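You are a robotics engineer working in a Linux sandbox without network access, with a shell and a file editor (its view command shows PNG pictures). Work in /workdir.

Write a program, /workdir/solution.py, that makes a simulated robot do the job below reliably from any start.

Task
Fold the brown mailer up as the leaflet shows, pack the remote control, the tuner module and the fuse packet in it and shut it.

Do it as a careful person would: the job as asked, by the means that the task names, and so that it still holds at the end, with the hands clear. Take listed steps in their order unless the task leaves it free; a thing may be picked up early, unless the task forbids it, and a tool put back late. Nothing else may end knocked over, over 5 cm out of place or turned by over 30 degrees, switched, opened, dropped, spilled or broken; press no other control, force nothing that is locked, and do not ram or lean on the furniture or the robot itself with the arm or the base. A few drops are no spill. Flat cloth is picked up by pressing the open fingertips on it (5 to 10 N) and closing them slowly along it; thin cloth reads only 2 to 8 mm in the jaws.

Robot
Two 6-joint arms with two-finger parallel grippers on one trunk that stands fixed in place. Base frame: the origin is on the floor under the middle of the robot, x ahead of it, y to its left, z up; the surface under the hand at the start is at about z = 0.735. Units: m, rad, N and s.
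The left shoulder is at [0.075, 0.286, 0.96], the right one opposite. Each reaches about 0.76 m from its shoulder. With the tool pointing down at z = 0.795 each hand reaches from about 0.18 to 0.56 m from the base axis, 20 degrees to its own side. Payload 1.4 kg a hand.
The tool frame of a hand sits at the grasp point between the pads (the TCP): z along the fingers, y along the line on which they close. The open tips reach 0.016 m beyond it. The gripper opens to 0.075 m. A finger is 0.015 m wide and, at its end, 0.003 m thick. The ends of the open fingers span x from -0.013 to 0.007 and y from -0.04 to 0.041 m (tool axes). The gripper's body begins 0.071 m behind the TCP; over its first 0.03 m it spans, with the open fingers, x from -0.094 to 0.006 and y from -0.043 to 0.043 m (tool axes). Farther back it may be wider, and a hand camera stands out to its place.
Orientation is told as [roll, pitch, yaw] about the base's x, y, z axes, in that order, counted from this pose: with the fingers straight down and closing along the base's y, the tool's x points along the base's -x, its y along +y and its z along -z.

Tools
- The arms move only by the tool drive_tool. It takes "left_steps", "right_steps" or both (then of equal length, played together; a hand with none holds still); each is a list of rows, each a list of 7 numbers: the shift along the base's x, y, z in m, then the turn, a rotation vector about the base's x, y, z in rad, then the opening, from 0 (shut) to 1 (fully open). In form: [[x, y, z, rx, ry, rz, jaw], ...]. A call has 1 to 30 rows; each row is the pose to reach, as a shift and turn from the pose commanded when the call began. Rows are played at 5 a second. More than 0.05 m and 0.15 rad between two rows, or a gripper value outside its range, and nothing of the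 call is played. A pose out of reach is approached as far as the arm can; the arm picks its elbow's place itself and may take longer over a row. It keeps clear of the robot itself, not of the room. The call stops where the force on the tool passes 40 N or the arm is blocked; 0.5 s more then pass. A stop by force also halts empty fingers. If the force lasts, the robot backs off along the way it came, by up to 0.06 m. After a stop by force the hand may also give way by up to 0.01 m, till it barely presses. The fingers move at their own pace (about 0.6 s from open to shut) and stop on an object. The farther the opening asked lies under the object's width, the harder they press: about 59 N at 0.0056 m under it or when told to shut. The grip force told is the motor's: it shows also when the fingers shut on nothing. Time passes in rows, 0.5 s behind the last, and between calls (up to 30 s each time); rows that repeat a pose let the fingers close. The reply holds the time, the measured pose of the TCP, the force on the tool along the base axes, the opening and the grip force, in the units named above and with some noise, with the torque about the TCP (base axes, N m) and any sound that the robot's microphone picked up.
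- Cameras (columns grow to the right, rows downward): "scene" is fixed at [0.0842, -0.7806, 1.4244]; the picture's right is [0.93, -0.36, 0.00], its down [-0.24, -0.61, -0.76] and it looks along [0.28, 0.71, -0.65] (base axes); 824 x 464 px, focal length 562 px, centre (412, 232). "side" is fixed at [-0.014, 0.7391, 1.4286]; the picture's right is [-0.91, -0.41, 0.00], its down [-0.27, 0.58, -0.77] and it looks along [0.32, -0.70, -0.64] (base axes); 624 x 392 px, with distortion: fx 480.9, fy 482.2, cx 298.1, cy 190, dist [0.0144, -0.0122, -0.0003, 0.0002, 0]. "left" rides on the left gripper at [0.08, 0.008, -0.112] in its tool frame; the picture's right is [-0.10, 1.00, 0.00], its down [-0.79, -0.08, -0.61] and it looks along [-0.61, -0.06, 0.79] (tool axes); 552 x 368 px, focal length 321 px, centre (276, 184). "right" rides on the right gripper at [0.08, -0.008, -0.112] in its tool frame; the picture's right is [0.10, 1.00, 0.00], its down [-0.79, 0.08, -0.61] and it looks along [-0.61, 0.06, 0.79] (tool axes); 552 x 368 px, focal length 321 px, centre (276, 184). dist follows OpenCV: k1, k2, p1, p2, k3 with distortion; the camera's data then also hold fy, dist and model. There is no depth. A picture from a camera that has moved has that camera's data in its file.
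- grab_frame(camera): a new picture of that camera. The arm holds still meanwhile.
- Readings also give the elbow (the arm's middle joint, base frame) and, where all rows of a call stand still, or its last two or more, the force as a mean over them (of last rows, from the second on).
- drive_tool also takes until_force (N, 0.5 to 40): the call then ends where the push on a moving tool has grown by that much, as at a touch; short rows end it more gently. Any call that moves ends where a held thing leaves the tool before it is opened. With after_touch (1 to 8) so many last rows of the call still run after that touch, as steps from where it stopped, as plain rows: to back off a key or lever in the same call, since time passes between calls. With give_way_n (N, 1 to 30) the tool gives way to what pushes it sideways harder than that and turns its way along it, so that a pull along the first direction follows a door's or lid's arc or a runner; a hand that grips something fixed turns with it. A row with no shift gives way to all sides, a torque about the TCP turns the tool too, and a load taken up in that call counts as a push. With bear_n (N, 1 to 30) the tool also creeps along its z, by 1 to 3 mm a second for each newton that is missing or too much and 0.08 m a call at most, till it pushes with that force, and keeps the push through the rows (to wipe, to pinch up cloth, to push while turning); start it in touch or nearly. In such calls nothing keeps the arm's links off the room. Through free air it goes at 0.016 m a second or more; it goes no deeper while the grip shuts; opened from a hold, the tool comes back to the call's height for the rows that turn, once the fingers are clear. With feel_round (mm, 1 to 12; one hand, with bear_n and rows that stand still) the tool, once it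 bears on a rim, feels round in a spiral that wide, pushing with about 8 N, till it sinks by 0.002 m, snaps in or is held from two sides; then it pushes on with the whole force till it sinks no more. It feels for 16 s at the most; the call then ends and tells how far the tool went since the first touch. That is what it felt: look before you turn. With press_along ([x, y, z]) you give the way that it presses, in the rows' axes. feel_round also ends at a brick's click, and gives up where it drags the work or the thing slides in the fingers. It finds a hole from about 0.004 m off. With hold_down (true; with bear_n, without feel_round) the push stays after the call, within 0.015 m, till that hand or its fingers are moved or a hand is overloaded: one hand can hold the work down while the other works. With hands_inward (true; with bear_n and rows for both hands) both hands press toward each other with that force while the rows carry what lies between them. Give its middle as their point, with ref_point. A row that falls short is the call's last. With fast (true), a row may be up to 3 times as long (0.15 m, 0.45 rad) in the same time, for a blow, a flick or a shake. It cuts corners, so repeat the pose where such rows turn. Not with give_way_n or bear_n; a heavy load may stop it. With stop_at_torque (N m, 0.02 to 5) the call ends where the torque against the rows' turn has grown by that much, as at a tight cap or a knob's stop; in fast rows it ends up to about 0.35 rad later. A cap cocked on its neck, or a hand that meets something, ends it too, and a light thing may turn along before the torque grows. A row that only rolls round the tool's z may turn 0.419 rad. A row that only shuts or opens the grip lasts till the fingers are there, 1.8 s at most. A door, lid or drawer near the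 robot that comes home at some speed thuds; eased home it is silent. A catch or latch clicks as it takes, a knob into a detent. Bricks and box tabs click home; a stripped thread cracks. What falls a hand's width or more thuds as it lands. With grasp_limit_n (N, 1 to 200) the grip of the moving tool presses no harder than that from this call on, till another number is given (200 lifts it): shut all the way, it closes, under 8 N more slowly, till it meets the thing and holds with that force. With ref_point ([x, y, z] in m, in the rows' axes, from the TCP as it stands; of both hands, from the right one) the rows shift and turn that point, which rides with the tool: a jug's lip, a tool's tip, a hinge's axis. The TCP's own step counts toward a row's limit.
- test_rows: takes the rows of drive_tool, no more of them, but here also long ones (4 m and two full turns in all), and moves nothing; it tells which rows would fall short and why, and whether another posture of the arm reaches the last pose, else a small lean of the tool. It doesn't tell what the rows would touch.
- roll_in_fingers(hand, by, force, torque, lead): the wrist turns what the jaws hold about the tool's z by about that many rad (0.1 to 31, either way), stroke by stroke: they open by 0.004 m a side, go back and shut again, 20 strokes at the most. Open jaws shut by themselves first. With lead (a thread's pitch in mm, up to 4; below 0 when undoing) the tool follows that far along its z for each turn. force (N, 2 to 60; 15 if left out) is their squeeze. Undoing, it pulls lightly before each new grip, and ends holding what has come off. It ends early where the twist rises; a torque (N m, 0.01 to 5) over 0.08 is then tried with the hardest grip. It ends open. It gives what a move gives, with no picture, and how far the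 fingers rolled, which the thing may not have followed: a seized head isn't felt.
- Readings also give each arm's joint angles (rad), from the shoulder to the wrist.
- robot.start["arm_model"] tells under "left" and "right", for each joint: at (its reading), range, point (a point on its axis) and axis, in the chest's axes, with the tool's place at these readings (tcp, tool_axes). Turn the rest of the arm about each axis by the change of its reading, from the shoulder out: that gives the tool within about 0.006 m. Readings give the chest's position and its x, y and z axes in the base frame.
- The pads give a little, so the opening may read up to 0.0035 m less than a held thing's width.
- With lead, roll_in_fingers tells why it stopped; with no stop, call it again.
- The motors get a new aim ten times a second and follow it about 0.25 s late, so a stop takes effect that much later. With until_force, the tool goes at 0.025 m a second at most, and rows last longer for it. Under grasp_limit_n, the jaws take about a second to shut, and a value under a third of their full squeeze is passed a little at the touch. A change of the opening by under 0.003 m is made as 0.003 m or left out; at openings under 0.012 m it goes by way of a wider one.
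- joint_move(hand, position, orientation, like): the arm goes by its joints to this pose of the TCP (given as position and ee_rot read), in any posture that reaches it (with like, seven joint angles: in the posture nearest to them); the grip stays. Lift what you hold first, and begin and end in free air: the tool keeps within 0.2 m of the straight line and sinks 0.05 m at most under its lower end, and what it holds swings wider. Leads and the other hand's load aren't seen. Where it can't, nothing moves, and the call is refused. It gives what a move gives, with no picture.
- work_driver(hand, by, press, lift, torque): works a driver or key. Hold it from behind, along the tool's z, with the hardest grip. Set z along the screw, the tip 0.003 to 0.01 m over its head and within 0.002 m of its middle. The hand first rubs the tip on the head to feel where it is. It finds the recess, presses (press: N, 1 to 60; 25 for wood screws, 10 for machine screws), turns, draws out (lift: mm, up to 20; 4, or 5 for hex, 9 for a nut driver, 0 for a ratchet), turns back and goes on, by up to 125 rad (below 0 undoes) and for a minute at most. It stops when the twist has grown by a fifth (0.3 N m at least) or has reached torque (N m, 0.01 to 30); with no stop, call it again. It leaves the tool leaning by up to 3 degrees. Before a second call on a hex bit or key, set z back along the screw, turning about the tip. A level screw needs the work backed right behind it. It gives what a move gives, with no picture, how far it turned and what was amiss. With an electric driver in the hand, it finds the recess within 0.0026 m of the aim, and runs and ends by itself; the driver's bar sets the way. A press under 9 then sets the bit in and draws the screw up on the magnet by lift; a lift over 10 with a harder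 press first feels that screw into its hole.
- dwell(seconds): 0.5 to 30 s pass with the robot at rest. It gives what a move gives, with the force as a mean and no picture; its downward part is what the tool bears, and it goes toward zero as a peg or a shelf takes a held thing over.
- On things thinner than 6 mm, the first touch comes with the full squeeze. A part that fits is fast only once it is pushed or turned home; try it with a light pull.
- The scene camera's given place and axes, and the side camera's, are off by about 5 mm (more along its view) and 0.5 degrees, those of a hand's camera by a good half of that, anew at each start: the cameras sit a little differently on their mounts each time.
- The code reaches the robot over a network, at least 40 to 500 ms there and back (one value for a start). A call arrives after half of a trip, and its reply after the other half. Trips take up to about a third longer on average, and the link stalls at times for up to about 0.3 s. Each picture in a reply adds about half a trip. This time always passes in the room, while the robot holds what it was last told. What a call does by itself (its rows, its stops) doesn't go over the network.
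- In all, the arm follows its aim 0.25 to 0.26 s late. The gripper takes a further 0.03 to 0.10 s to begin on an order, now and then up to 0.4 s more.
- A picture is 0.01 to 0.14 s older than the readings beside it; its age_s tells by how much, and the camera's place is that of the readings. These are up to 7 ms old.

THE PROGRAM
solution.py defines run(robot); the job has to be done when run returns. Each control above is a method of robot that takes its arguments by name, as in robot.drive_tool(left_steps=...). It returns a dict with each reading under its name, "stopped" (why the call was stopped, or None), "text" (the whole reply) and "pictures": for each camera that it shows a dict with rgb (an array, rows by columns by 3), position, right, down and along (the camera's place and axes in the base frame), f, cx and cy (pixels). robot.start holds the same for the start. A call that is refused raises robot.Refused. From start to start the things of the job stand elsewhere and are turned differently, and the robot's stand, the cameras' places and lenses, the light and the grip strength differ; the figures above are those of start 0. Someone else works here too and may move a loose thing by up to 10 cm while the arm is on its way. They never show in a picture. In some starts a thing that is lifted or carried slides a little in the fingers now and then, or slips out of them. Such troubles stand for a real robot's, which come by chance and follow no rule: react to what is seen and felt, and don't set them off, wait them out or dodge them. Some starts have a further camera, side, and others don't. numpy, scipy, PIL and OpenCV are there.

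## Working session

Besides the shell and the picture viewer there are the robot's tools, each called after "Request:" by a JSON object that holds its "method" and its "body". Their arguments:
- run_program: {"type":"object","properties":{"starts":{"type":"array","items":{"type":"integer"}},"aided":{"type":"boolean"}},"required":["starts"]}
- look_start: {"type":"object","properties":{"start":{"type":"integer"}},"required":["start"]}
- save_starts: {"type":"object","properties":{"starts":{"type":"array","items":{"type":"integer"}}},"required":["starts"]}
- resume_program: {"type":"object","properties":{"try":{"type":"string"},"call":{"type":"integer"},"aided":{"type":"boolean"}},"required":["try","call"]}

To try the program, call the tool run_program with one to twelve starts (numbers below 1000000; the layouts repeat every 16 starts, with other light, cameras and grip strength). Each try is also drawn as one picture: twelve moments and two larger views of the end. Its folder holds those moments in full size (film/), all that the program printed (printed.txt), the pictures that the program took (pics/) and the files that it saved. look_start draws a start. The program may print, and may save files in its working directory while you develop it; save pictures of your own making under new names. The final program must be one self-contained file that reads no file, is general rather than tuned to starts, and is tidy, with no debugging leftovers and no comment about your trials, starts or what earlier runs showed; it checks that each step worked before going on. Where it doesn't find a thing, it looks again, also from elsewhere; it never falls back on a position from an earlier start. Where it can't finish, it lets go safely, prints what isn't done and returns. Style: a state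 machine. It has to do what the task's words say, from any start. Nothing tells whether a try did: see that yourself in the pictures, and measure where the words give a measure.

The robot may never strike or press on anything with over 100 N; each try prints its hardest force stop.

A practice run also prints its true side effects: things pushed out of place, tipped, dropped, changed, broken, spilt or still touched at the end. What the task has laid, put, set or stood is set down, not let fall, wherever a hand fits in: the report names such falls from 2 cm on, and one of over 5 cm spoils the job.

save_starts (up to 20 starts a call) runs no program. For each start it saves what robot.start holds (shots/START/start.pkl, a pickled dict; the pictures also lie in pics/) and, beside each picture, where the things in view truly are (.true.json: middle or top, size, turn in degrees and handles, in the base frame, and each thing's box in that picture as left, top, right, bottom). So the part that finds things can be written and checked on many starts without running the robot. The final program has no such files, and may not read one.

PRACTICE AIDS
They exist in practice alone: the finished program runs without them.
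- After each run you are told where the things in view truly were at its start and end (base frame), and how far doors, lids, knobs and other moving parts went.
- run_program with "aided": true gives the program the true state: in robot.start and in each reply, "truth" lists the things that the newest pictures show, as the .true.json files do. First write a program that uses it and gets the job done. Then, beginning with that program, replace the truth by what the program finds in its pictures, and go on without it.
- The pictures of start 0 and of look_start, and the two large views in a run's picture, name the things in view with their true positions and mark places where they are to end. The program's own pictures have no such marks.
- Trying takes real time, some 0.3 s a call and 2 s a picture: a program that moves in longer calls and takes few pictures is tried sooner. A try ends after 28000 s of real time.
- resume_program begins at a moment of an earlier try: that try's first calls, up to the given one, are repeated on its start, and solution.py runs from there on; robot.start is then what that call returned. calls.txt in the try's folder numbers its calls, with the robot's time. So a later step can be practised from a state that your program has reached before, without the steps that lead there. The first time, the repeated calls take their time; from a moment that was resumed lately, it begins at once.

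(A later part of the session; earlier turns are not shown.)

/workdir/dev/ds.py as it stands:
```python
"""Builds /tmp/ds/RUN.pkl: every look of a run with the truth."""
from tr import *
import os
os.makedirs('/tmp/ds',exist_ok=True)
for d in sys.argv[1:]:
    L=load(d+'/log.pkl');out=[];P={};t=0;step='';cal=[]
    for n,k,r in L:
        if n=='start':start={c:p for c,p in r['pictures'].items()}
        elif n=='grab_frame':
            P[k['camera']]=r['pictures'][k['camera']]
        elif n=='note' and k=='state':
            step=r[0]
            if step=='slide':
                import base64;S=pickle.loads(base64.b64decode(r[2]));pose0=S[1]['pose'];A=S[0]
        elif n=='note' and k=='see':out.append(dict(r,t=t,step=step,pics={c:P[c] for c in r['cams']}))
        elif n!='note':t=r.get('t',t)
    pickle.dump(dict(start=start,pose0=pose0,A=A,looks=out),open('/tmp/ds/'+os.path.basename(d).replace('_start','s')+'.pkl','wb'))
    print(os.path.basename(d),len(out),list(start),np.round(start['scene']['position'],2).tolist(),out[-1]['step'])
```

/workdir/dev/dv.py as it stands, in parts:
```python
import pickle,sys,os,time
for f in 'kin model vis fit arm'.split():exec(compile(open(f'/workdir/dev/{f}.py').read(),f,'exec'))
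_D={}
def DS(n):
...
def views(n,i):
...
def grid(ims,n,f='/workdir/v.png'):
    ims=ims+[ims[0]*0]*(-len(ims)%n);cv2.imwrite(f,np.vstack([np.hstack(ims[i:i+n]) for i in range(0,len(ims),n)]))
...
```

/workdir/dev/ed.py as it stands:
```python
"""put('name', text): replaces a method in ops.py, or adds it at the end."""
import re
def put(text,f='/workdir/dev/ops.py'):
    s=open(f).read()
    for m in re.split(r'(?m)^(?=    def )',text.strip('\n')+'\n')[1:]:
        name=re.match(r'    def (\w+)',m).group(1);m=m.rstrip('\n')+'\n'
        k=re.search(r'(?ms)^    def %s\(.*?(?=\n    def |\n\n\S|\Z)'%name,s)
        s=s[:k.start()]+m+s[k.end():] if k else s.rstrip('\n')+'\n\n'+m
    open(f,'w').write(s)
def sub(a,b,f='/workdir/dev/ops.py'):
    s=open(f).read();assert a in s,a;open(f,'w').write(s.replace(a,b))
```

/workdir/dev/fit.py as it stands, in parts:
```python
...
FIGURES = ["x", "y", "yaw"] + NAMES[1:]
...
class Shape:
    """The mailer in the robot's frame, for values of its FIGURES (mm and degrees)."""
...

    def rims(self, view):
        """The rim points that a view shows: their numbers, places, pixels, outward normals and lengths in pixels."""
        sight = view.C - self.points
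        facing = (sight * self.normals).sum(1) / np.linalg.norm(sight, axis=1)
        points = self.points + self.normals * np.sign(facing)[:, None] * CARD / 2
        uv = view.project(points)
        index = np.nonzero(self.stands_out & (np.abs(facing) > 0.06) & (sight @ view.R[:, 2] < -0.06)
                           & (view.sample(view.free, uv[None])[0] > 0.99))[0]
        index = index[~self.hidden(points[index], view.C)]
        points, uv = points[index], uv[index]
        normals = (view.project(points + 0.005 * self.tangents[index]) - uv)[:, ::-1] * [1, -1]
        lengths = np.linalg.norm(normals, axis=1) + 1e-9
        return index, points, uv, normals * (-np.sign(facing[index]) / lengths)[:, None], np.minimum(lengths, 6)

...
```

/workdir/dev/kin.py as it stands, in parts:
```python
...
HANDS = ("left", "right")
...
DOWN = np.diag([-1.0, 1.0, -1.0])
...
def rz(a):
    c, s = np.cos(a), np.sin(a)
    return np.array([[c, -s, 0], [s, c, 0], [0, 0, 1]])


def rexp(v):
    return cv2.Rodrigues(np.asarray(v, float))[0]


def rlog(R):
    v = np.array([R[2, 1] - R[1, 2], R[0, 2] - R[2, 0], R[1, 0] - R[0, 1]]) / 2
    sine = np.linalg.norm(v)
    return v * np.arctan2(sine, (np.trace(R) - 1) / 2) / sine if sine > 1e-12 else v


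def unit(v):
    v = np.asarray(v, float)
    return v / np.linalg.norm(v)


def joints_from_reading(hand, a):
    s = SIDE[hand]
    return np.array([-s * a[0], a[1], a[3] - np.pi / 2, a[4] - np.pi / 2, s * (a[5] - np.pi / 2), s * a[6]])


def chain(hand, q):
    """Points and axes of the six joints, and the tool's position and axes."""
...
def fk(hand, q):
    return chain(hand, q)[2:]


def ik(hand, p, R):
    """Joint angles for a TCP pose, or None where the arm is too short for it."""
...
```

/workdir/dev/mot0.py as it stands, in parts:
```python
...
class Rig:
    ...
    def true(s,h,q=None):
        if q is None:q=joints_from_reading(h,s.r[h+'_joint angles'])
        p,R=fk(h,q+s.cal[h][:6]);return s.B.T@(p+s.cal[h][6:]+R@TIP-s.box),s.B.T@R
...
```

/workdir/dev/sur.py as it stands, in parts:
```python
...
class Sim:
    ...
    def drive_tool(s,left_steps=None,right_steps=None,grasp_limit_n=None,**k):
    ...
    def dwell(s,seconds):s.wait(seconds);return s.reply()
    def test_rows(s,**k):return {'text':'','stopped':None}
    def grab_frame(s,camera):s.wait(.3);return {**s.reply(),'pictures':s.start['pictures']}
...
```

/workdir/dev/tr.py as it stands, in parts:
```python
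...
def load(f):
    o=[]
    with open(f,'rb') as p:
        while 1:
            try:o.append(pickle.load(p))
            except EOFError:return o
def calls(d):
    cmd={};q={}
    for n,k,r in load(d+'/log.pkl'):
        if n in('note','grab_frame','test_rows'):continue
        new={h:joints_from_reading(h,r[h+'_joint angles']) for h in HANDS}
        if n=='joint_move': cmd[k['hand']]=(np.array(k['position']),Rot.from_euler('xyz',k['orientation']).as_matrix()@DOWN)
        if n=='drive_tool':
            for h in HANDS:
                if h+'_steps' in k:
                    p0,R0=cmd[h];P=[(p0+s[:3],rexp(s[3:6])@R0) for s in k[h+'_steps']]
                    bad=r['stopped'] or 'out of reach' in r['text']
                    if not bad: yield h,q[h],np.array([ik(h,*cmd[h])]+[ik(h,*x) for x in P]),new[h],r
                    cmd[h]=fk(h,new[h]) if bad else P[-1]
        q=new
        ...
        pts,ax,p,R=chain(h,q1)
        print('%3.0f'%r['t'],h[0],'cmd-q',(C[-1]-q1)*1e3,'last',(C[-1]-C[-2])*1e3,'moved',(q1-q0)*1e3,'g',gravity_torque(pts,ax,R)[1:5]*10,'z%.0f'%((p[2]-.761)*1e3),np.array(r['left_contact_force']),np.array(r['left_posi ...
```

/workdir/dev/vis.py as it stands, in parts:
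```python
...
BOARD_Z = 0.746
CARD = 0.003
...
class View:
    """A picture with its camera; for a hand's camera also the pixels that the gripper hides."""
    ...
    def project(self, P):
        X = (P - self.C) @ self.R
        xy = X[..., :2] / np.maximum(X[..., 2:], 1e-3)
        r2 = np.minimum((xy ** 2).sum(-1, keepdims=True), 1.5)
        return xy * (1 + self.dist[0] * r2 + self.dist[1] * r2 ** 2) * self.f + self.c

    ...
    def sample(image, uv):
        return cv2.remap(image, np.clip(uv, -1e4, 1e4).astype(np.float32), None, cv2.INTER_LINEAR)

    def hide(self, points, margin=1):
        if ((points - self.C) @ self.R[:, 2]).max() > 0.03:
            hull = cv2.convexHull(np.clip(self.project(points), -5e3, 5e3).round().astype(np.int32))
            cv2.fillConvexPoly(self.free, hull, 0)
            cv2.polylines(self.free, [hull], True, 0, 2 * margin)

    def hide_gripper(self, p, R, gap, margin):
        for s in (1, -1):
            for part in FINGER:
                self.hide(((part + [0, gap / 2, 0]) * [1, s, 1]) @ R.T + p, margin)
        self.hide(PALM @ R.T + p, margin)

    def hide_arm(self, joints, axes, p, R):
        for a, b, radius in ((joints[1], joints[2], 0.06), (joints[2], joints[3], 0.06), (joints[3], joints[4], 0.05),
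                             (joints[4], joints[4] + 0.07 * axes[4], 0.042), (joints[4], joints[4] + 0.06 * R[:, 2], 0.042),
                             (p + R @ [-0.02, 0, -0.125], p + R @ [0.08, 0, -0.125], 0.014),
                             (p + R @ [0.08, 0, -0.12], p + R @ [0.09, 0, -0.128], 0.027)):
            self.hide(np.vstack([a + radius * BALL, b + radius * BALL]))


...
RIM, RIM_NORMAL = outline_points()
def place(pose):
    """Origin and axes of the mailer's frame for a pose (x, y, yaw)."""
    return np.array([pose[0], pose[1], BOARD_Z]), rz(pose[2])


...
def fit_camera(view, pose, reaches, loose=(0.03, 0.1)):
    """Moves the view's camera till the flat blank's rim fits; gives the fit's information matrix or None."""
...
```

View /workdir/v.png

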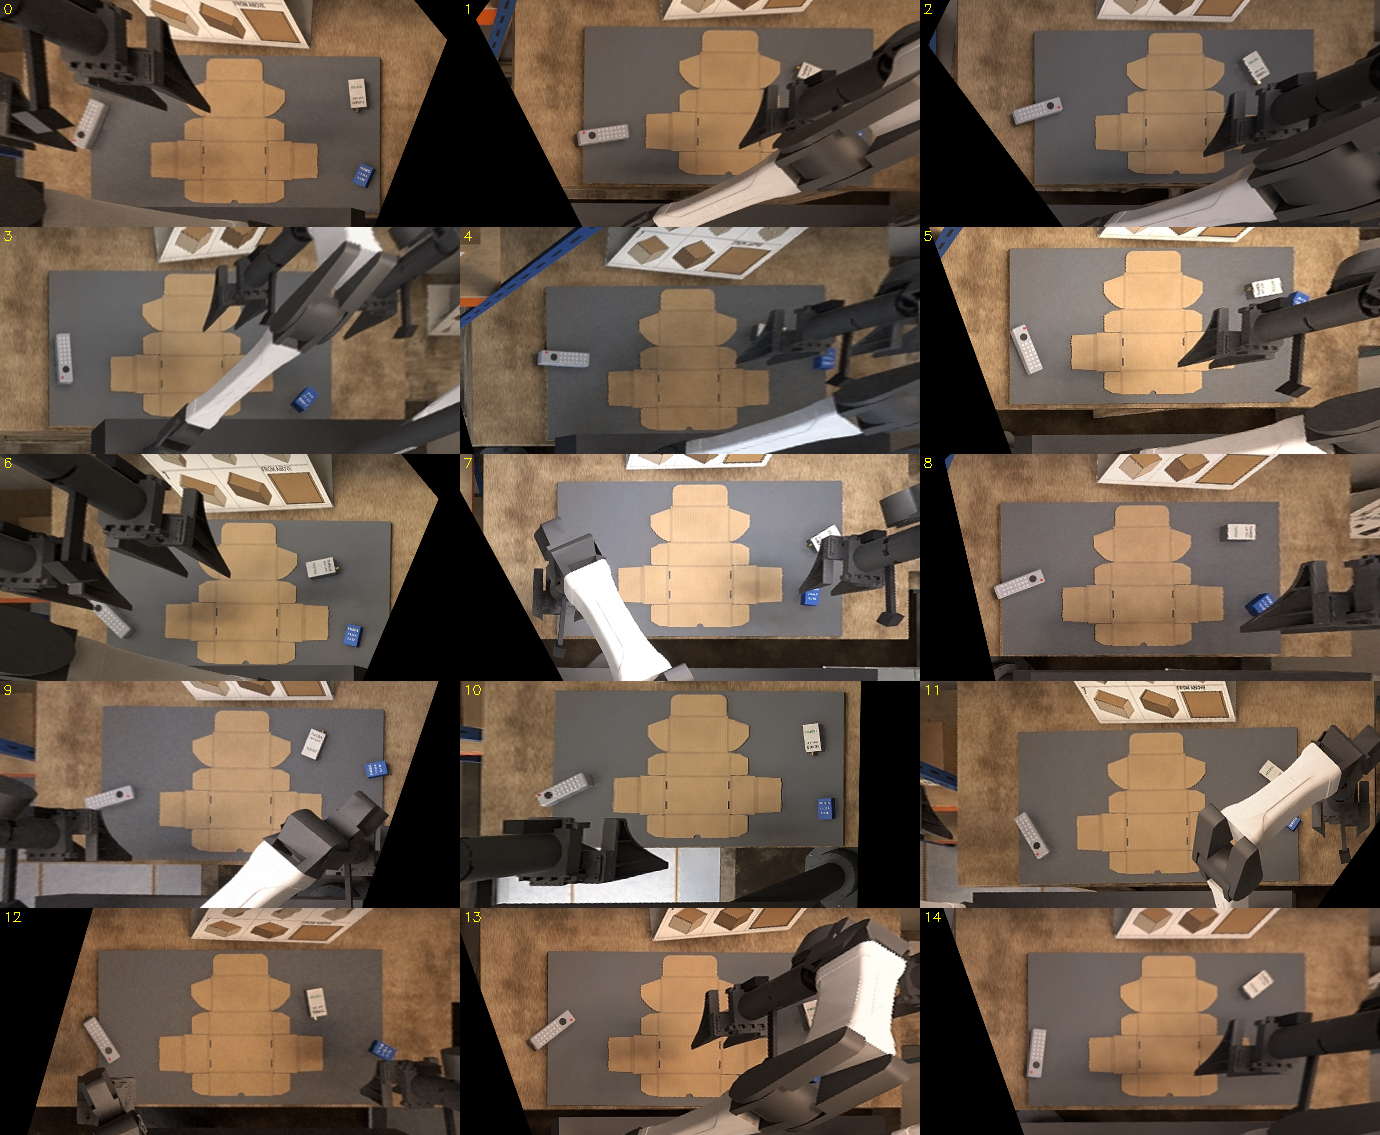

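```bash
cd /workdir/dev; python3 - <<'EOF'
from ed import *
sub("elif n!='note':t=r.get('t',t)","elif n!='note':t=r.get('t',t)\n        if n!='note':TH.update({x['name']:x for x in r.get('truth',[]) if 'mailer' not in x['name']})",'ds.py')
sub("cal=[]","TH={}",'ds.py');sub("step=step,","step=step,things=dict(TH),",'ds.py')
EOF
python3 ds.py ../runs/030* ../runs/031* >/dev/null; python3 - <<'EOF'
from dv import *
ims={k:[] for k in('remote control','tuner module','fuse packet')}
for n in('031s26','031s16','031s30','031s17','031s18'):
    D=DS(n);best={}
    for i in range(len(D['looks'])):
        if D['looks'][i]['tag'] not in('pry_side','back_ear','pack','lift_side'):continue
        l,V=views(n,i)
        for k in ims:
            t=l['things'][k];off=D['pose0'][:2]-np.array(D['looks'][0]['things'].get('black work board',{'centre':D['pose0']+[.08,0,0]})['centre'][:2])+[.08,0];c=np.array(t['centre'])+[*off,.008]
            a,b=np.meshgrid(np.arange(-.1,.1,.0008),np.arange(-.05,.05,.0008));P=c+np.stack([b,a,0*a],-1)@rz(np.radians(t['yaw'])).T
            for h in HANDS:
                v=V[h];uv=v.project(P);s=v.sample(v.free,uv)[30:-30,40:-40].mean()+.2*unit(v.C-c)[2];key=(k,l['tag']=='pack' and np.hypot(*(c[:2]-l['pose'][:2]))<.05)
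                if s>best.get(key,(0,))[0] and not(key[1] and key in best):best[key]=(s,v.sample(v.rgb,uv)[...,::-1])
    for (k,b),x in sorted(best.items()):ims[k].append(x[1])
grid([x for k in ims for x in (ims[k]+[ims[k][0]*0]*8)[:8]],4)
EOF
```

```text
(no output)
```

View /workdir/v.png

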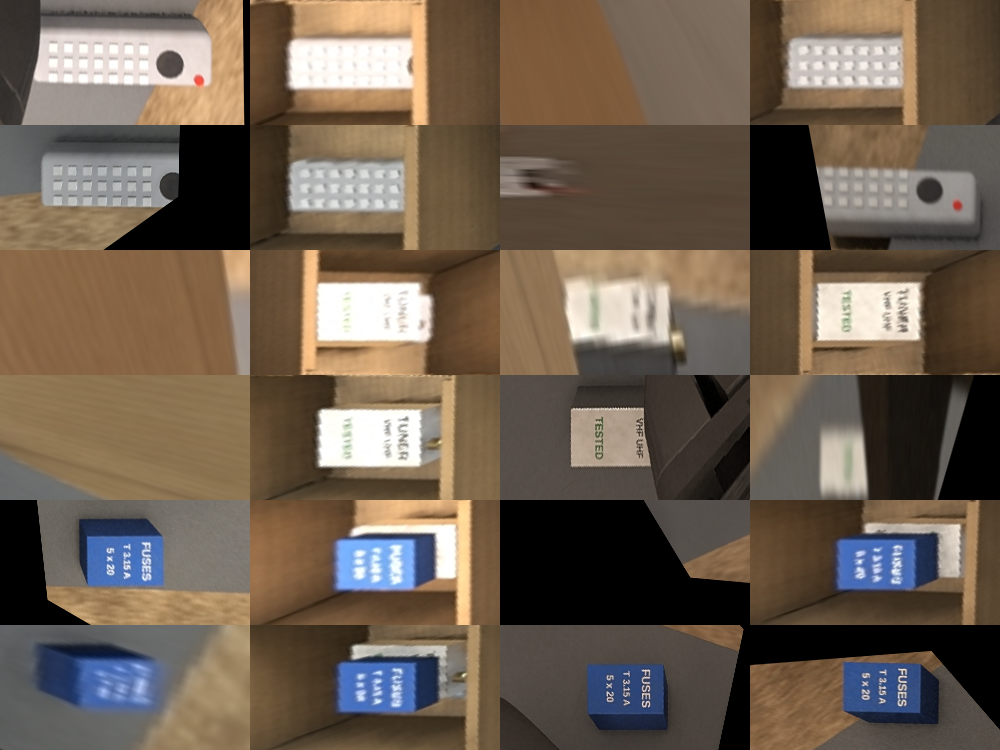

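```bash
cd /workdir/dev; python3 - <<'EOF'
from tr import *
rows=[]
for d in sorted(glob.glob('../runs/0[123]*')):
    if int(d[8:11])<12:continue
    cmd={};q={};F={}
    for n,k,r in load(d+'/log.pkl'):
        if n in('note','grab_frame','test_rows') or 'left_joint angles' not in r:continue
        new={h:joints_from_reading(h,r[h+'_joint angles']) for h in HANDS}
        if n=='joint_move':cmd[k['hand']]=(np.array(k['position']),Rot.from_euler('xyz',k['orientation']).as_matrix()@DOWN)
        if n=='drive_tool':
            for h in HANDS:
                if h+'_steps' in k and h in q:
                    s=np.array(k[h+'_steps']);p1,R1=fk(h,new[h]);p0,R0=fk(h,q[h]);c=cmd.get(h);L=np.linalg.norm(s[-1,:3]);f=np.array(r[h+'_contact_force'])
                    if c:c=cmd[h]=(c[0]+s[-1,:3],rexp(s[-1,3:6])@c[1])
                    if 'block' in (r['stopped'] or '') or not r['stopped']:rows.append(('B' if r['stopped'] else '-',d[8:].replace('_start','s'),int(r['t']),h[0],len(s),L*1e3,(p1-p0)@s[-1,:3]/(L+1e-9)*1e3,np.linalg.norm(p1-p0)*1e3,np.linalg.norm(c[0]-p1)*1e3 if c else -1,np.linalg.norm(rlog(c[1]@R1.T))*1e3 if c else -1,np.linalg.norm(f),np.linalg.norm(f-F[h])))
            if r['stopped']:cmd={h:fk(h,new[h]) for h in HANDS}
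        q=new;F={h:np.array(r[h+'_contact_force']) for h in HANDS}
f=lambda x:print(*x[:5],'cmd%.0f along%.0f moved%.0f off%.0f rot%.0f F%.0f dF%.0f'%x[5:])
for x in rows:
    if x[0]=='B':f(x)
print()
for x in sorted([x for x in rows if x[0]=='-' and x[5]>15],key=lambda x:x[6]/x[5])[:16]:f(x)
print()
for x in sorted([x for x in rows if x[0]=='-'],key=lambda x:-x[9])[:4]:f(x)
EOF
```

```text
B 031s18 279 l 5 cmd82 along13 moved19 off73 rot260 F1 dF3
B 031s18 279 r 5 cmd93 along14 moved20 off84 rot288 F5 dF1
B 031s18 280 l 3 cmd73 along0 moved0 off73 rot260 F1 dF1
B 031s18 280 r 3 cmd84 along-0 moved0 off84 rot288 F7 dF2
B 031s18 282 l 3 cmd73 along0 moved0 off73 rot260 F2 dF2
B 031s18 282 r 3 cmd84 along0 moved1 off84 rot288 F6 dF1
B 031s31 271 r 8 cmd87 along-1 moved9 off124 rot389 F6 dF6
B 031s31 273 l 3 cmd85 along0 moved2 off85 rot284 F3 dF1
B 031s31 273 r 3 cmd124 along-0 moved1 off124 rot389 F4 dF2
B 031s31 275 l 3 cmd85 along-0 moved0 off86 rot285 F2 dF2
B 031s31 275 r 3 cmd124 along0 moved1 off124 rot389 F5 dF1

- 014s8 269 r 3 cmd32 along-21 moved26 off-1 rot-1 F1 dF17
- 031s30 233 l 19 cmd26 along-16 moved26 off41 rot125 F12 dF3
- 031s26 271 l 19 cmd28 along-14 moved18 off39 rot127 F8 dF4
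- 030s0 271 r 3 cmd57 along-27 moved28 off23 rot66 F1 dF10
- 012s11 207 r 3 cmd63 along-27 moved28 off19 rot63 F1 dF10
- 012s11 186 l 3 cmd63 along-27 moved28 off19 rot57 F2 dF11
- 014s8 269 l 3 cmd31 along-13 moved15 off-1 rot-1 F1 dF12
- 012s9 178 r 3 cmd62 along-23 moved23 off15 rot54 F1 dF9
- 030s10 230 l 3 cmd60 along-22 moved22 off22 rot71 F1 dF9
- 031s31 266 r 19 cmd32 along-11 moved21 off37 rot110 F12 dF6
- 012s9 160 l 3 cmd62 along-22 moved22 off19 rot58 F1 dF10
- 031s30 239 r 3 cmd81 along-29 moved29 off24 rot72 F2 dF11
- 031s26 191 l 3 cmd71 along-25 moved25 off23 rot76 F1 dF14
- 031s31 204 l 3 cmd65 along-22 moved23 off23 rot77 F3 dF17
- 031s18 182 l 3 cmd77 along-26 moved28 off23 rot69 F2 dF17
- 030s0 201 r 3 cmd67 along-22 moved23 off22 rot70 F1 dF13

- 031s19 320 l 30 cmd196 along34 moved102 off187 rot623 F4 dF2
- 021s8 273 r 4 cmd20 along1 moved2 off137 rot471 F28 dF6
- 022s8 312 l 10 cmd140 along15 moved18 off127 rot438 F21 dF23
- 030s10 273 r 9 cmd74 along9 moved19 off88 rot427 F38 dF26
```

```bash
cd /workdir/dev; python3 - <<'EOF'
from tr import *
rows=[]
for d in sorted(glob.glob('../runs/0[23]*')):
    cmd={};q={};F={}
    for n,k,r in load(d+'/log.pkl'):
        if n in('note','grab_frame','test_rows') or 'left_joint angles' not in r:continue
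        new={h:joints_from_reading(h,r[h+'_joint angles']) for h in HANDS}
        if n=='joint_move':cmd[k['hand']]=(np.array(k['position']),Rot.from_euler('xyz',k['orientation']).as_matrix()@DOWN)
        if n=='drive_tool':
            if 'block' in (r['stopped'] or '') and r['t']<279.5 and int(r['t'])in(279,271):print(r['stopped'],'|',[l for l in r['text'].split('\n') if not l.startswith(('t:','left_','right_','chest','stop'))])
            for h in HANDS:
                if h+'_steps' in k and h in q:
                    s=np.array(k[h+'_steps']);p1,R1=fk(h,new[h]);p0,R0=fk(h,q[h]);c=cmd.get(h);L=np.linalg.norm(s[-1,:3]);f=np.array(r[h+'_contact_force'])
                    if c:c=cmd[h]=(c[0]+s[-1,:3],rexp(s[-1,3:6])@c[1])
                    if c and ('block' in (r['stopped'] or '') or not r['stopped']) and d[8:11]=='031' and len(s)<9 and L>50 and np.linalg.norm(p1-p0)<.04 and np.linalg.norm(c[0]-p1)>.05 and len(s)>3:
                        print('B' if r['stopped'] else '-',d[8:].replace('_start','s'),int(r['t']),h[0],len(s),s[-1,:3]*1e3,(p1-p0)*1e3,'off',(c[0]-p1)*1e3,(ik(h,*c)-new[h])*1e3,f,'%.2f'%s[-1,6])
            if r['stopped']:cmd={h:fk(h,new[h]) for h in HANDS}
        q=new
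EOF
```

```text
stopped in row 5 (left hand): the arm was blocked; the commanded pose is now the measured one | ["left joints allow a turn about the tool's z of: [2.618, -1.571]", "right joints allow a turn about the tool's z of: [1.745, -2.269]"]
stopped in row 8 (right hand): the arm was blocked; the commanded pose is now the measured one | ["right joints allow a turn about the tool's z of: [1.571, -2.618]"]
```

```bash
cd /workdir/dev; python3 - <<'EOF'
from tr import *
for d in sorted(glob.glob('../runs/03*')):
    cmd={};q={};F={}
    for n,k,r in load(d+'/log.pkl'):
        if n in('note','grab_frame','test_rows') or 'left_joint angles' not in r:continue
        new={h:joints_from_reading(h,r[h+'_joint angles']) for h in HANDS}
        if n=='joint_move':cmd[k['hand']]=(np.array(k['position']),Rot.from_euler('xyz',k['orientation']).as_matrix()@DOWN)
        if n=='drive_tool':
            for h in HANDS:
                if h+'_steps' in k and h in q:
                    s=np.array(k[h+'_steps']);p1,R1=fk(h,new[h]);p0,R0=fk(h,q[h]);c=cmd.get(h);L=np.linalg.norm(s[-1,:3]);f=np.array(r[h+'_contact_force'])
                    if c:c=cmd[h]=(c[0]+s[-1,:3],rexp(s[-1,3:6])@c[1])
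                    if c and ('block' in (r['stopped'] or '') or not r['stopped']) and len(s)<9 and L>.07 and np.linalg.norm(p1-p0)<.04 and np.linalg.norm(c[0]-p1)>.07 and len(s)>3:
                        print('B' if r['stopped'] else '-',d[8:].replace('_start','s'),int(r['t']),h[0],len(s),s[-1,:3]*1e3,(p1-p0)*1e3,(ik(h,*c)-new[h])*1e3,f)
            if r['stopped']:cmd={h:fk(h,new[h]) for h in HANDS}
        q=new
EOF
```

```text
- 031s16 250 l 5 [-64.  16. -50.] [-10. -14.  -5.] [  0.  75.  27. 173. -22.  16.] [-2.  1. 13.]
- 031s16 250 r 5 [-70. -16. -48.] [-9.  9. -5.] [  6.  67.  27. 196.  33. -23.] [ 1. -0.  9.]
- 031s16 263 l 8 [-66.  36. -41.] [-9. -7. -5.] [  2.  77.  68. 218. -60.   5.] [ 4. -2. 13.]
B 031s18 279 l 5 [-65.  24. -45.] [-13. -10. -10.] [ -5.  54.  28. 173. -30.  -4.] [ 0. -0. -0.]
B 031s18 279 r 5 [-76. -10. -52.] [-12.  14.  -9.] [ -2.  62.  29. 201. -17. -18.] [-3.  0.  4.]
- 031s19 279 l 5 [-89.   3. -59.] [ -8. -10.  -3.] [-16.  66.  41. 191.  25.  87.] [ 2. -0. 12.]
- 031s19 291 r 8 [-40. -46. -41.] [ 2. -2. -5.] [-26. 122.  50. 125. 134.  24.] [-2.  3. 22.]
- 031s19 296 r 4 [-56. -62. -80.] [-3. -3. -5.] [-24. 122.  54. 125. 124.  16.] [-3. -0. 23.]
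- 031s26 263 l 6 [-64.  18. -54.] [-10. -13.  -7.] [ -3.  66.  26. 193. -24.  14.] [ 1.  0. 10.]
- 031s26 263 r 6 [-68. -12. -57.] [-10.  15.  -8.] [ 11.  53.  20. 211. -11. -19.] [0. 1. 8.]
- 031s26 276 l 8 [-61.  35. -41.] [-2. -2. -3.] [  4. 100.  57. 215. -63.  -2.] [-0.  0. 16.]
- 031s30 227 l 5 [-64.  20. -51.] [ -8. -10.  -6.] [ -4.  78.  34. 166. -40.  18.] [-0.  0. 12.]
- 031s30 227 r 5 [-75. -10. -50.] [-8. 10. -5.] [ 10.  65.  29. 201.  -2. -32.] [-0.  0.  8.]
- 031s30 236 l 8 [-62.  34. -40.] [-4. -2. -3.] [  1. 111.  58. 196. -62.  21.] [-1.  2. 21.]
- 031s31 260 l 5 [-76.  16. -46.] [-11.  -9.  -7.] [-12.  67.  34. 177.   1.  32.] [-0. -1. 12.]
- 031s31 260 r 5 [-67. -20. -48.] [-11.  10.  -7.] [  2.  65.  27. 190.  31. -23.] [-0. -0.  8.]
B 031s31 271 r 8 [-72. -36. -33.] [-3.  9.  0.] [ 11.  87.  82. 231.  31. -32.] [-1. -0.  6.]
```

```bash
cd /workdir/dev; python3 - <<'EOF'
from tr import *
i=0
for n,k,r in load('../runs/031_start18/log.pkl'):
    if n in('note','start'):continue
    i+=1
    if n=='drive_tool' and 'block' in (r['stopped'] or ''):break
print(i);print([l for l in open('../runs/031_start18/calls.txt')][i-2:i+1])
open('../solution.py','w').write(f'''import numpy as np
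K={k!r}
def run(robot):
    f=open('log.txt','w')
    def say(tag,r):print(tag,r.get('t'),r['stopped'],*[r.get(h+x) for h in('left','right') for x in('_position','_contact_force')],[l for l in r['text'].split('\\n') if not l.startswith(('t:','left','right','chest','stop'))],file=f,flush=True)
    say('start',robot.start)
    print(robot.test_rows(**K)['text'][:600],file=f)
    for i in range(5):
        say(i,robot.drive_tool(**{{h:[(np.array(s[-1])*u).tolist() for u in(.1,.2,.2)] for h,s in K.items()}}))
    say('dwell',robot.dwell(seconds=1))
    for c in('scene','side','left','right'):robot.grab_frame(camera=c)
''')
EOF
```

```text
183
['182 276.9 s drive_tool\n', '183 279.0 s drive_tool\n', '184 280.7 s drive_tool\n']
```

Request:
{"method": "resume_program", "body": {"try": "031_start18", "call": 182, "aided": true}}

```text
start 18: the program ran to its end; ended at 286 s after 11 calls; force stops 0; side effects: pk mailer right back ear is still touched; pk mailer left back ear is still touched; pk mailer left front ear is still touched; picture: runs/032_start18/film.png
truly, at the start (base frame, m): brown mailer middle [0.41, -0.087, 0.747], turned -89.0 degrees; remote control middle [0.469, 0.34, 0.754], turned -163.0 degrees; brown mailer inside top [0.414, -0.087, 0.749], turned -89.0 degrees; tuner module middle [0.599, -0.318, 0.754], turned 122.0 degrees; fuse packet middle [0.389, -0.507, 0.754], turned 56.0 degrees; brown mailer left front ear middle [0.318, 0.032, 0.747], turned to -0.0 degrees (shut 90.0, open 0.0); brown mailer front wall middle [0.318, -0.088, 0.747], turned to 0.0 degrees (shut 90.0, open 0.0); brown mailer left outer wall middle [0.409, 0.047, 0.747], turned to 0.0 degrees (shut 90.0, open 0.0); brown mailer left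 wall top middle [0.408, 0.086, 0.747], turned to -0.0 degrees (shut 90.0, open 0.0); brown mailer left inner wall middle [0.408, 0.124, 0.747], turned to -0.0 degrees (shut 90.0, open 0.0); brown mailer left back ear middle [0.499, 0.034, 0.747], turned to 0.0 degrees (shut 90.0, open 0.0); brown mailer right front ear middle [0.321, -0.208, 0.747], turned to -0.0 degrees (shut 90.0, open 0.0); black work board middle [0.49, -0.086, 0.74], turned -89.0 degrees; brown mailer back wall middle [0.502, -0.086, 0.747], turned to -0.0 degrees (shut 90.0, open 0.0); brown mailer right inner wall middle [0.413, -0.298, 0.747], turned to -0.0 degrees (shut 90.0, open 0.0); brown mailer right outer wall middle [0.412, -0.221, 0.747], turned to 0.0 degrees (shut 90.0, open 0.0)
truly, at the end (base frame, m): brown mailer middle [0.402, -0.075, 0.747], turned -88.0 degrees; remote control middle [0.469, 0.34, 0.754], turned -163.0 degrees; tuner module middle [0.599, -0.318, 0.754], turned 122.0 degrees; fuse packet middle [0.389, -0.507, 0.754], turned 56.0 degrees; brown mailer left back ear middle [0.431, 0.022, 0.783], turned to 86.3 degrees (shut 90.0, open 0.0); brown mailer right back ear middle [0.438, -0.17, 0.783], turned to 87.3 degrees (shut 90.0, open 0.0); brown mailer left outer wall middle [0.397, 0.059, 0.747], turned to 0.0 degrees (shut 90.0, open 0.0); brown mailer right outer wall middle [0.407, -0.209, 0.748], turned to 0.5 degrees (shut 90.0, open 0.0); brown mailer right front ear middle [0.362, -0.17, 0.788], turned to 93.9 degrees (shut 90.0, open 0.0); brown mailer left front ear middle [0.353, 0.007, 0.787], turned to 116.6 degrees (shut 90.0, open 0.0); brown mailer left wall top middle [0.396, 0.097, 0.748], turned to 5.4 degrees (shut 90.0, open 0.0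); brown mailer right wall top middle [0.408, -0.248, 0.748], turned to 5.9 degrees (shut 90.0, open 0.0); brown mailer right lid wing middle [0.468, -0.186, 0.873], turned to 0.1 degrees (shut 90.0, open 0.0); brown mailer left lid wing middle [0.46, 0.04, 0.873], turned to 0.1 degrees (shut 90.0, open 0.0); brown mailer back wall middle [0.46, -0.073, 0.783], turned to 87.3 degrees (shut 90.0, open 0.0); brown mailer left inner wall middle [0.394, 0.131, 0.765], turned to 23.4 degrees (shut 90.0, open 0.0)
truly, parts that move: brown mailer left front ear turns from 90 (shut) to 0 (open) degrees: -0 at the start, -1.4 to 172 on the way, 116.6 at the end; brown mailer front wall turns from 90 (shut) to 0 (open) degrees: 0 at the start, 0 to 135 on the way, 72.5 at the end; brown mailer left outer wall turns from 90 (shut) to 0 (open) degrees: 0 at the start, -0.5 to 1.2 on the way, 0 at the end; brown mailer left wall top turns from 90 (shut) to 0 (open) degrees: -0 at the start, -0 to 19.1 on the way, 5.4 at the end; brown mailer left inner wall turns from 90 (shut) to 0 (open) degrees: -0 at the start, -0 to 30 on the way, 23.4 at the end; brown mailer left back ear turns from 90 (shut) to 0 (open) degrees: 0 at the start, 0 to 89.4 on the way, 86.3 at the end; brown mailer right front ear turns from 90 (shut) to 0 (open) degrees: -0 at the start, -1.4 to 172 on the way, 93.9 at the end; brown mailer back wall turns from 90 (shut) to 0 (open) degrees: -0 at the start, -0.2 to 87.3 on the way, 87.3 at the end
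```

```bash
cd /workdir; cat runs/032*/log.txt; ls runs/032*/pics | tail -4
```

```text
start 276.9 None [0.4454, 0.0476, 0.77] [-1.6, 0.6, 0.5] [0.4378, -0.1852, 0.7992] [-2.4, -0.5, 2.8] []
every row is in reach
0 278.2 None [0.4435, 0.0457, 0.7689] [-1.8, 1.1, 0.6] [0.4365, -0.1826, 0.7987] [-0.1, 0.8, 2.4] []
1 279.4 None [0.4319, 0.0454, 0.7613] [-0.8, 0.8, 0.3] [0.4271, -0.1802, 0.7909] [1.4, 0.5, 1.7] []
2 280.8 None [0.4302, 0.0434, 0.76] [-0.2, 0.5, 1.6] [0.4248, -0.1778, 0.7901] [1.7, 2.7, 4.8] []
3 282.0 None [0.4291, 0.0419, 0.7606] [0.0, -0.1, 4.6] [0.4232, -0.1749, 0.789] [1.6, 1.3, 7.5] []
4 283.2 None [0.4281, 0.0404, 0.761] [-1.6, 1.2, 8.6] [0.4208, -0.1731, 0.7871] [-0.5, 0.6, 11.7] []
dwell 284.8 None [0.4281, 0.0404, 0.761] [-1.2, 1.3, 8.7] [0.4211, -0.1735, 0.7871] [-2.3, -0.5, 12.8] []
222_left.json
222_left.png
223_right.json
223_right.png
```

```bash
cd /workdir/dev; python3 tips.py 031s18 230 278 back lbe rbe lfe| sed 's/F[-0-9,]* //g'; echo; python3 tips.py 031s26 232 264 back lbe rbe| sed 's/F[-0-9,]* //g';  echo; python3 tips.py 031s19 232 280 back lbe rbe| sed 's/F[-0-9,]* //g'
```

```text
230 l (78,99,31) p4 o21 g2 back=23 lbe=68 rbe=69 lfe=92 
235 r (75,-101,34) p3 o19 g2 back=23 lbe=68 rbe=70 lfe=92 
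241 l (73,102,38) p16 o20 g2 r (69,-100,39) p15 o20 g2 back=34 lbe=70 rbe=70 lfe=92 
242 l (73,102,44) p16 o20 g2 r (69,-101,44) p16 o20 g2 back=31 lbe=70 rbe=70 lfe=92 
243 l (71,102,35) p17 o20 g2 r (67,-101,37) p16 o20 g2 back=35 lbe=70 rbe=69 lfe=92 
248 l (79,97,31) p2 o19 g2 back=35 lbe=68 rbe=69 lfe=92 
253 r (69,-100,40) p1 o17 g2 back=35 lbe=68 rbe=69 lfe=92 
260 l (66,105,39) p8 o16 g2 r (70,-99,44) p9 o18 g2 back=42 lbe=67 rbe=72 lfe=92 
261 l (70,101,46) p9 o17 g2 r (68,-100,48) p9 o18 g2 back=40 lbe=67 rbe=72 lfe=92 
262 l (72,102,37) p9 o18 g2 r (68,-100,42) p9 o18 g2 back=42 lbe=68 rbe=70 lfe=92 
266 l (65,103,33) p1 o16 g2 back=42 lbe=70 rbe=68 lfe=92 
271 r (64,-99,40) p2 o16 g2 back=42 lbe=70 rbe=69 lfe=92 
275 l (28,102,32) p47 o24 g2 r (32,-98,35) p46 o23 g2 lbe=64 rbe=72 lfe=92 
277 l (55,109,33) p47 o20 g2 r (60,-98,43) p48 o25 g2 lbe=68 rbe=70 lfe=92 

236 l (91,101,19) p-3 o21 g2 r (89,-103,17) p-3 o22 g2 back=0 lbe=69 rbe=69 
240 l (76,102,33) p25 o22 g2 r (74,-102,33) p25 o23 g2 back=27 lbe=70 rbe=69 
242 l (76,102,38) p25 o22 g2 r (75,-102,40) p24 o23 g2 back=25 lbe=70 rbe=69 
243 l (71,102,31) p26 o21 g2 r (77,-99,34) p24 o24 g2 back=28 lbe=70 rbe=68 
248 l (74,106,35) p-10 o17 g2 back=27 lbe=69 rbe=68 
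254 r (78,-100,33) p-12 o17 g2 back=27 lbe=69 rbe=69 
260 l (33,99,36) p49 o25 g2 r (32,-102,35) p48 o24 g2 lbe=68 rbe=69 
262 l (59,103,38) p49 o24 g2 r (57,-103,36) p49 o24 g2 lbe=69 rbe=69 
264 l (50,94,32) p52 o3 g2 r (48,-94,29) p51 o5 g2 back=89 lbe=87 rbe=87 

234 l (89,103,16) p-6 o22 g2 r (90,-106,18) p-5 o20 g0 back=-0 lbe=67 rbe=12 
238 l (70,104,32) p23 o22 g2 r (75,-106,36) p24 o22 g0 back=26 lbe=68 rbe=12 
240 l (72,104,39) p23 o22 g2 r (76,-106,40) p24 o21 g0 back=24 lbe=68 rbe=12 
241 l (90,107,31) p23 o21 g2 r (98,-103,33) p24 o22 g0 back=28 lbe=69 rbe=12 
246 l (94,107,34) p-2 o18 g2 back=18 lbe=72 rbe=12 
251 r (98,-106,34) p-2 o17 g0 back=18 lbe=72 rbe=12 
258 l (70,102,40) p11 o18 g2 r (67,-110,39) p11 o18 g0 back=20 lbe=73 rbe=5 
259 l (67,103,44) p10 o18 g2 r (67,-109,43) p10 o18 g0 back=20 lbe=73 rbe=5 
261 l (74,120,40) p13 o16 g2 r (107,-91,37) p8 o19 g0 back=20 lbe=74 rbe=5 
265 l (73,117,38) p2 o15 g2 back=19 lbe=74 rbe=5 
269 r (104,-91,39) p-3 o15 g0 back=19 lbe=74 rbe=5 
275 l (37,104,41) p48 o23 g2 r (35,-105,42) p48 o22 g0 back=47 lbe=84 rbe=-5 
278 l (64,123,42) p50 o8 g2 r (105,-78,42) p44 o34 g0 back=44 lbe=86 rbe=-5 
280 l (59,114,39) p51 o-12 g2 r (84,-102,7) p45 o11 g0 back=45 lbe=94 rbe=2 
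```

```bash
cd /workdir/dev; cat > things.py <<'EOF'


# ---------------------------------------------------------------- pictures of the things to pack
THINGS = {"remote control": (0.041, 0.145), "tuner module": (0.046, 0.082), "fuse packet": (0.040, 0.062)}
THING_HEIGHT = 0.016


def match_top(views, name, centre, reach, cell, yaws):
    """The place and yaw where a thing's top stands out best on all four sides, and how well it does."""
    width, length = (int(round(size / 2 / cell)) for size in THINGS[name])
    band, n = 2 if cell > 0.002 else 3, int(reach / cell) + length + 4
    a, b = np.meshgrid(*[cell * np.arange(-n, n + 1)] * 2, indexing="ij")
    step, best = np.sign(np.arange(band, -band - 1, -1))[:, None] / band, (-1, centre, 0.0)
    maps = []
    for view in views:
        uv = view.project(centre + np.stack([a, b, 0 * a], -1))
        log, tint = view.sample(view.log, uv), view.sample(view.tint, uv) - view.grey
        if name == "fuse packet":
            value, suits = log[..., 2] - np.clip(tint, -0.6, 0.5), tint < -0.35
        else:
            value, suits = log[..., 1] - 2 * np.maximum(np.abs(tint - 0.03) - 0.16, 0), np.abs(tint - 0.05) < 0.25
        maps.append(np.dstack([value, suits, view.sample(view.free, uv)]).astype(np.float32))
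    for yaw in yaws:
        turn, sides, shown = cv2.getRotationMatrix2D((n, n), -np.degrees(yaw), 1), 0, 0
        for image in maps:
            value, suits, free = cv2.split(cv2.warpAffine(image, turn, a.shape))
            free = cv2.erode((free > 0.99).astype(np.float32), np.ones((2 * band + 1,) * 2))
            parts = []
            for axis, kernel, half, size in ((0, step, length, (2 * width - 1, 1)), (1, step.T, width, (1, 2 * length - 1))):
                drop = cv2.filter2D(value, -1, kernel)
                pair = np.array([cv2.blur(drop / (np.abs(drop) + 0.2) * free, size), cv2.blur(free, size)])
                parts += [np.roll(pair, -s * half, axis + 1) * np.float32([s, 1])[:, None, None] for s in (1, -1)]
            parts.append([cv2.blur(x, (2 * width - 1, 2 * length - 1)) for x in ((1.6 * suits - 0.8) * free, free)])
            sides, shown = sides + np.array(parts)[:, 0], shown + np.array(parts)[:, 1]
        sides = sides / (shown + 0.15)
        score = (sides.mean(0) + sides.min(0)) / 2 - (np.hypot(a, b) > reach)
        i, j = np.unravel_index(score.argmax(), score.shape)
        if score[i, j] > best[0]:
            best = (score[i, j], centre + rz(yaw) @ [a[i, j], b[i, j], 0], yaw)
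    return best


def find_thing(views, name, centre, reach):
    """The middle of a thing's top and its yaw, if it lies within reach of centre with its top at that height."""
    _, spot, yaw = match_top(views, name, centre, reach, 0.003, np.radians(np.arange(0, 180, 7.5)))
    score, spot, yaw = match_top(views, name, spot, 0.01, 0.001, yaw + np.radians(np.arange(-7.5, 8, 1.5)))
    return (spot, yaw, score) if score > 0.0 else None
EOF
sed -i "s/'kin model vis fit arm'/'kin model vis fit things arm'/" dv.py
cat > et.py <<'EOF'
from dv import *
import json,glob
for s in range(16):
    S=pickle.load(open(f'../shots/{s}/start.pkl','rb'));out=[]
    T=json.load(open(glob.glob(f'../shots/{s}/pics/*scene*.true.json')[0]));T={t['name']:t for t in (T if isinstance(T,list) else T['things'])}
    b=T['brown mailer'];pose=np.array([*b['centre'][:2],np.radians(b['yaw']+90)]);o,B=place(pose);V=[]
    for c in('scene','side'):
        if c in S['pictures']:
            v=View(S['pictures'][c]);fit_camera(v,pose,(14,10,8,6,4,3,2,2),(.008,.012));uv=v.project((RIM+.012*RIM_NORMAL)@B.T+o)[None];v.grey=np.median(v.sample(v.tint,uv)[v.sample(v.smooth[...,1],uv)>60]);V.append(v)
            for h in HANDS:
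                J,A,p,R=chain(h,joints_from_reading(h,S[h+'_joint angles']));v.hide_gripper(p,R,.075,3);v.hide_arm(J,A,p,R)
    for k in THINGS:
        t=time.process_time();r=find_thing(V,k,np.array([.42,0,.762]),.68);t=time.process_time()-t
        out.append('%s %.2f (%.0f,%.0f) %.0f'%(k[:3],r[2],*(r[0]-T[k]['centre'])[:2]*1e3,(np.degrees(r[1])-T[k]['yaw'])%180-90))
    print(s,len(V),*out,'t%.1f'%t,sep=' | ')
EOF
OMP_NUM_THREADS=1 python3 et.py
```

```text
0 | 2 | rem 0.45 (-3,-0) 0 | tun 0.66 (4,3) 0 | fus 0.61 (-0,3) 0 | t0.5
1 | 2 | rem 0.53 (-2,-1) 1 | tun 0.65 (-2,-3) 0 | fus 0.67 (-0,2) 0 | t0.5
2 | 2 | rem 0.50 (-6,-0) -0 | tun 0.29 (168,304) 28 | fus 0.30 (-10,3) -18 | t0.5
3 | 2 | rem 0.56 (-1,-1) 0 | tun 0.54 (4,1) -0 | fus 0.56 (-0,3) 1 | t0.5
4 | 2 | rem 0.57 (-3,0) -0 | tun 0.31 (-75,604) 4 | fus 0.24 (125,1084) -5 | t0.5
5 | 2 | rem 0.50 (-0,-2) 0 | tun 0.64 (-0,-3) 1 | fus 0.66 (-1,2) -0 | t0.5
6 | 2 | rem 0.29 (-260,-915) 44 | tun 0.64 (-2,6) 1 | fus 0.68 (-1,1) -0 | t0.5
7 | 2 | rem 0.47 (0,-5) 1 | tun 0.64 (1,-3) -0 | fus 0.67 (-0,2) 0 | t0.5
8 | 2 | rem 0.45 (1,-2) -2 | tun 0.66 (-3,6) -0 | fus 0.62 (-2,3) 1 | t0.5
9 | 2 | rem 0.52 (-1,-3) -0 | tun 0.63 (-6,3) 1 | fus 0.61 (-3,2) 0 | t0.5
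10 | 2 | rem 0.46 (-2,-5) 1 | tun 0.66 (4,3) 0 | fus 0.68 (1,2) 1 | t0.5
11 | 2 | rem 0.50 (-2,-4) 0 | tun 0.29 (-158,747) -16 | fus 0.24 (116,1038) -8 | t0.5
12 | 2 | rem 0.59 (1,-2) 0 | tun 0.61 (4,2) -1 | fus 0.49 (1,4) 8 | t0.5
13 | 2 | rem 0.58 (1,-2) -0 | tun 0.30 (258,303) 52 | fus 0.53 (-0,4) 0 | t0.5
14 | 2 | rem 0.51 (-1,-0) -0 | tun 0.59 (-4,7) -0 | fus 0.59 (-1,2) 0 | t0.5
15 | 2 | rem 0.46 (-5,2) 0 | tun 0.28 (-130,728) 84 | fus 0.08 (528,639) -36 | t0.5
```

```bash
cd /workdir/dev; python3 - <<'EOF'
from ed import *
sub('''THINGS = {"remote control": (0.041, 0.145), "tuner module": (0.046, 0.082), "fuse packet": (0.040, 0.062)}
THING_HEIGHT = 0.016''','''THINGS = {"remote control": (0.041, 0.145, 0.013), "tuner module": (0.046, 0.082, 0.016),
          "fuse packet": (0.040, 0.062, 0.016)}
LAYER = 0.016''','things.py')
sub("for size in THINGS[name])","for size in THINGS[name][:2])",'things.py')
sub('''    def rims(self, view):''','''    def cover(self, view, height):
        """Hides in a view what the panels cover of a level at this height."""
        for outline in self.outlines:
            if outline[:, 2].max() > height:
                view.hide(np.maximum(outline, [-np.inf, -np.inf, height]), 2)

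    def rims(self, view):''','fit.py')
from dv import *
for n in('031s26','031s16','031s30'):
    D=DS(n);I=[i for i,l in enumerate(D['looks']) if l['tag']=='pack']
    for lev,i in enumerate(I):
        out=[]
        for lv,k in enumerate(THINGS):
            l,V=views(n,i);sh=Shape(np.array([l['pose'][0]*1e3,l['pose'][1]*1e3,np.degrees(l['pose'][2])]+[l['angles'][k] for k in FIGURES[3:]]));z=BOARD_Z+CARD+LAYER*lv+THINGS[k][2]
            for v in V.values():sh.cover(v,z)
            for W in([V['left'],V['right']],list(V.values())):
                r=find_thing(W,k,np.append(l['pose'][:2],z),.05);out.append('%s %.2f (%.0f,%.0f) %.0f'%(k[:1],r[2],*(r[0][:2]-l['pose'][:2])*1e3,np.degrees(r[1])))
        print(n,lev,*out,sep=' | ')
EOF
cat sur.py | sed -n '/^def clearance/,/^$/p' | head -30; grep -n "LAY\|ITEMS" sur.py | cut -c1-260
```

```text
def clearance(cmd):
    B={h:balls(h,cmd[h]) for h in HANDS};o={}
    for h,(P,r) in B.items():o[h+'-body']=min((np.hypot(np.maximum(P[:,0]-.14,0),np.maximum(abs(P[:,2]-.825)-.03,0))-r).min(),(np.hypot(P[:,0],P[:,1])-.06-r).min())
    (P,r),(Q,t)=B.values();o['arms']=(np.linalg.norm(P[:,None]-Q,axis=2)-r[:,None]-t).min()
    return o
class Sim:
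    Refused=KeyError
    def __init__(s,n=0,mu=eval(os.environ.get('MU','(.75,.8,.75)')),k=float(os.environ.get('K',.6)),seed=0,click=.05,shift=None):
        T=layout(n);s.rng=np.random.default_rng(seed);s.k=k;s.click=click
        if shift is not None:
            d=np.array(shift)-T['brown mailer']['centre'][:2]
            for t in T.values():
                if 'centre' in t:t['centre'][:2]=(t['centre'][:2]+d).tolist()
        s.m=m=mujoco.MjModel.from_xml_string(xml(T,mu));s.d=d=mujoco.MjData(m)
        s.start=pickle.load(open(f'/workdir/shots/{n%16}/start.pkl','rb'))
        s.qa={h:m.joint(h+'0').qposadr[0] for h in HANDS};s.va={h:m.joint(h+'0').dofadr[0] for h in HANDS};s.ua={'left':0,'right':7}
        s.cn=list(LONG);s.cq=np.array([m.joint(n).qposadr[0] for n in s.cn]);s.cv=np.array([m.joint(n).dofadr[0] for n in s.cn]);s.latched=set()
        s.cj=np.array([m.joint(n).id for n in s.cn]);s.peak=np.full(len(s.cn),.173)
        s.My=np.array([k*np.ptp(PANELS[n][3]@PANELS[n][2])*(2.9 if 'top' in n else 2.4) for n in s.cn]);m.dof_damping[s.cv]=.02*s.My
        s.cmd={};s.gap={};s.fr={h:1+.12*s.rng.standard_normal(6) for h in HANDS};s.frames=[];s.every=0;s.touch=set();s.views=[(-125,35,.55)];s.sound=''
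        for h in HANDS:s.put(h,joints_from_reading(h,s.start[h+'_joint angles']),.075)
        s.hist=[];s.wait(.2);s.start.update(s.reply())
    def put(s,h,q,g):
        s.d.qpos[s.qa[h]:s.qa[h]+8]=[*q,g/2,g/2];s.d.ctrl[s.ua[h]:s.ua[h]+7]=[*q,g/2];s.cmd[h]=q;s.gap[h]=g;s.hist=[]
    def setbox(s,ang,rest=None,pose=None):
        for n,a in ang.items():
            i=s.cq[s.cn.index(n)];s.d.qpos[i]=np.radians(a);s.m.qpos_spring[i]=np.radians((rest or {}).get(n,a));s.peak[s.cn.index(n)]=.173+s.m.qpos_spring[i]/.55
        if pose is not None:s.d.qpos[:7]=[pose[0],pose[1],.746,np.cos(pose[2]/2),0,0,np.sin(pose[2]/2)]
    def q(s,h):return s.d.qpos[s.qa[h]:s.qa[h]+6].copy()
    def tick(s):
6:ITEMS={'remote control':(.042,.146,.09,'.8 .8 .8'),'tuner module':(.046,.092,.05,'1 1 .9'),'fuse packet':(.04,.062,.02,'.2 .3 .8')}
34:    for n,(w,l,m,col) in ITEMS.items():
103:        for n,b in[('brown mailer','base')]+[(n,n) for n in ITEMS]:
146:        print(n,c,[(k[:4],((T[k]['centre'][:2]-c)*1e3).round().astype(int).tolist(),T[k]['yaw']) for k in ITEMS if k in T])Traceback (most recent call last):
  File "<stdin>", line 23, in <module>
TypeError: 'NoneType' object is not subscriptable
```

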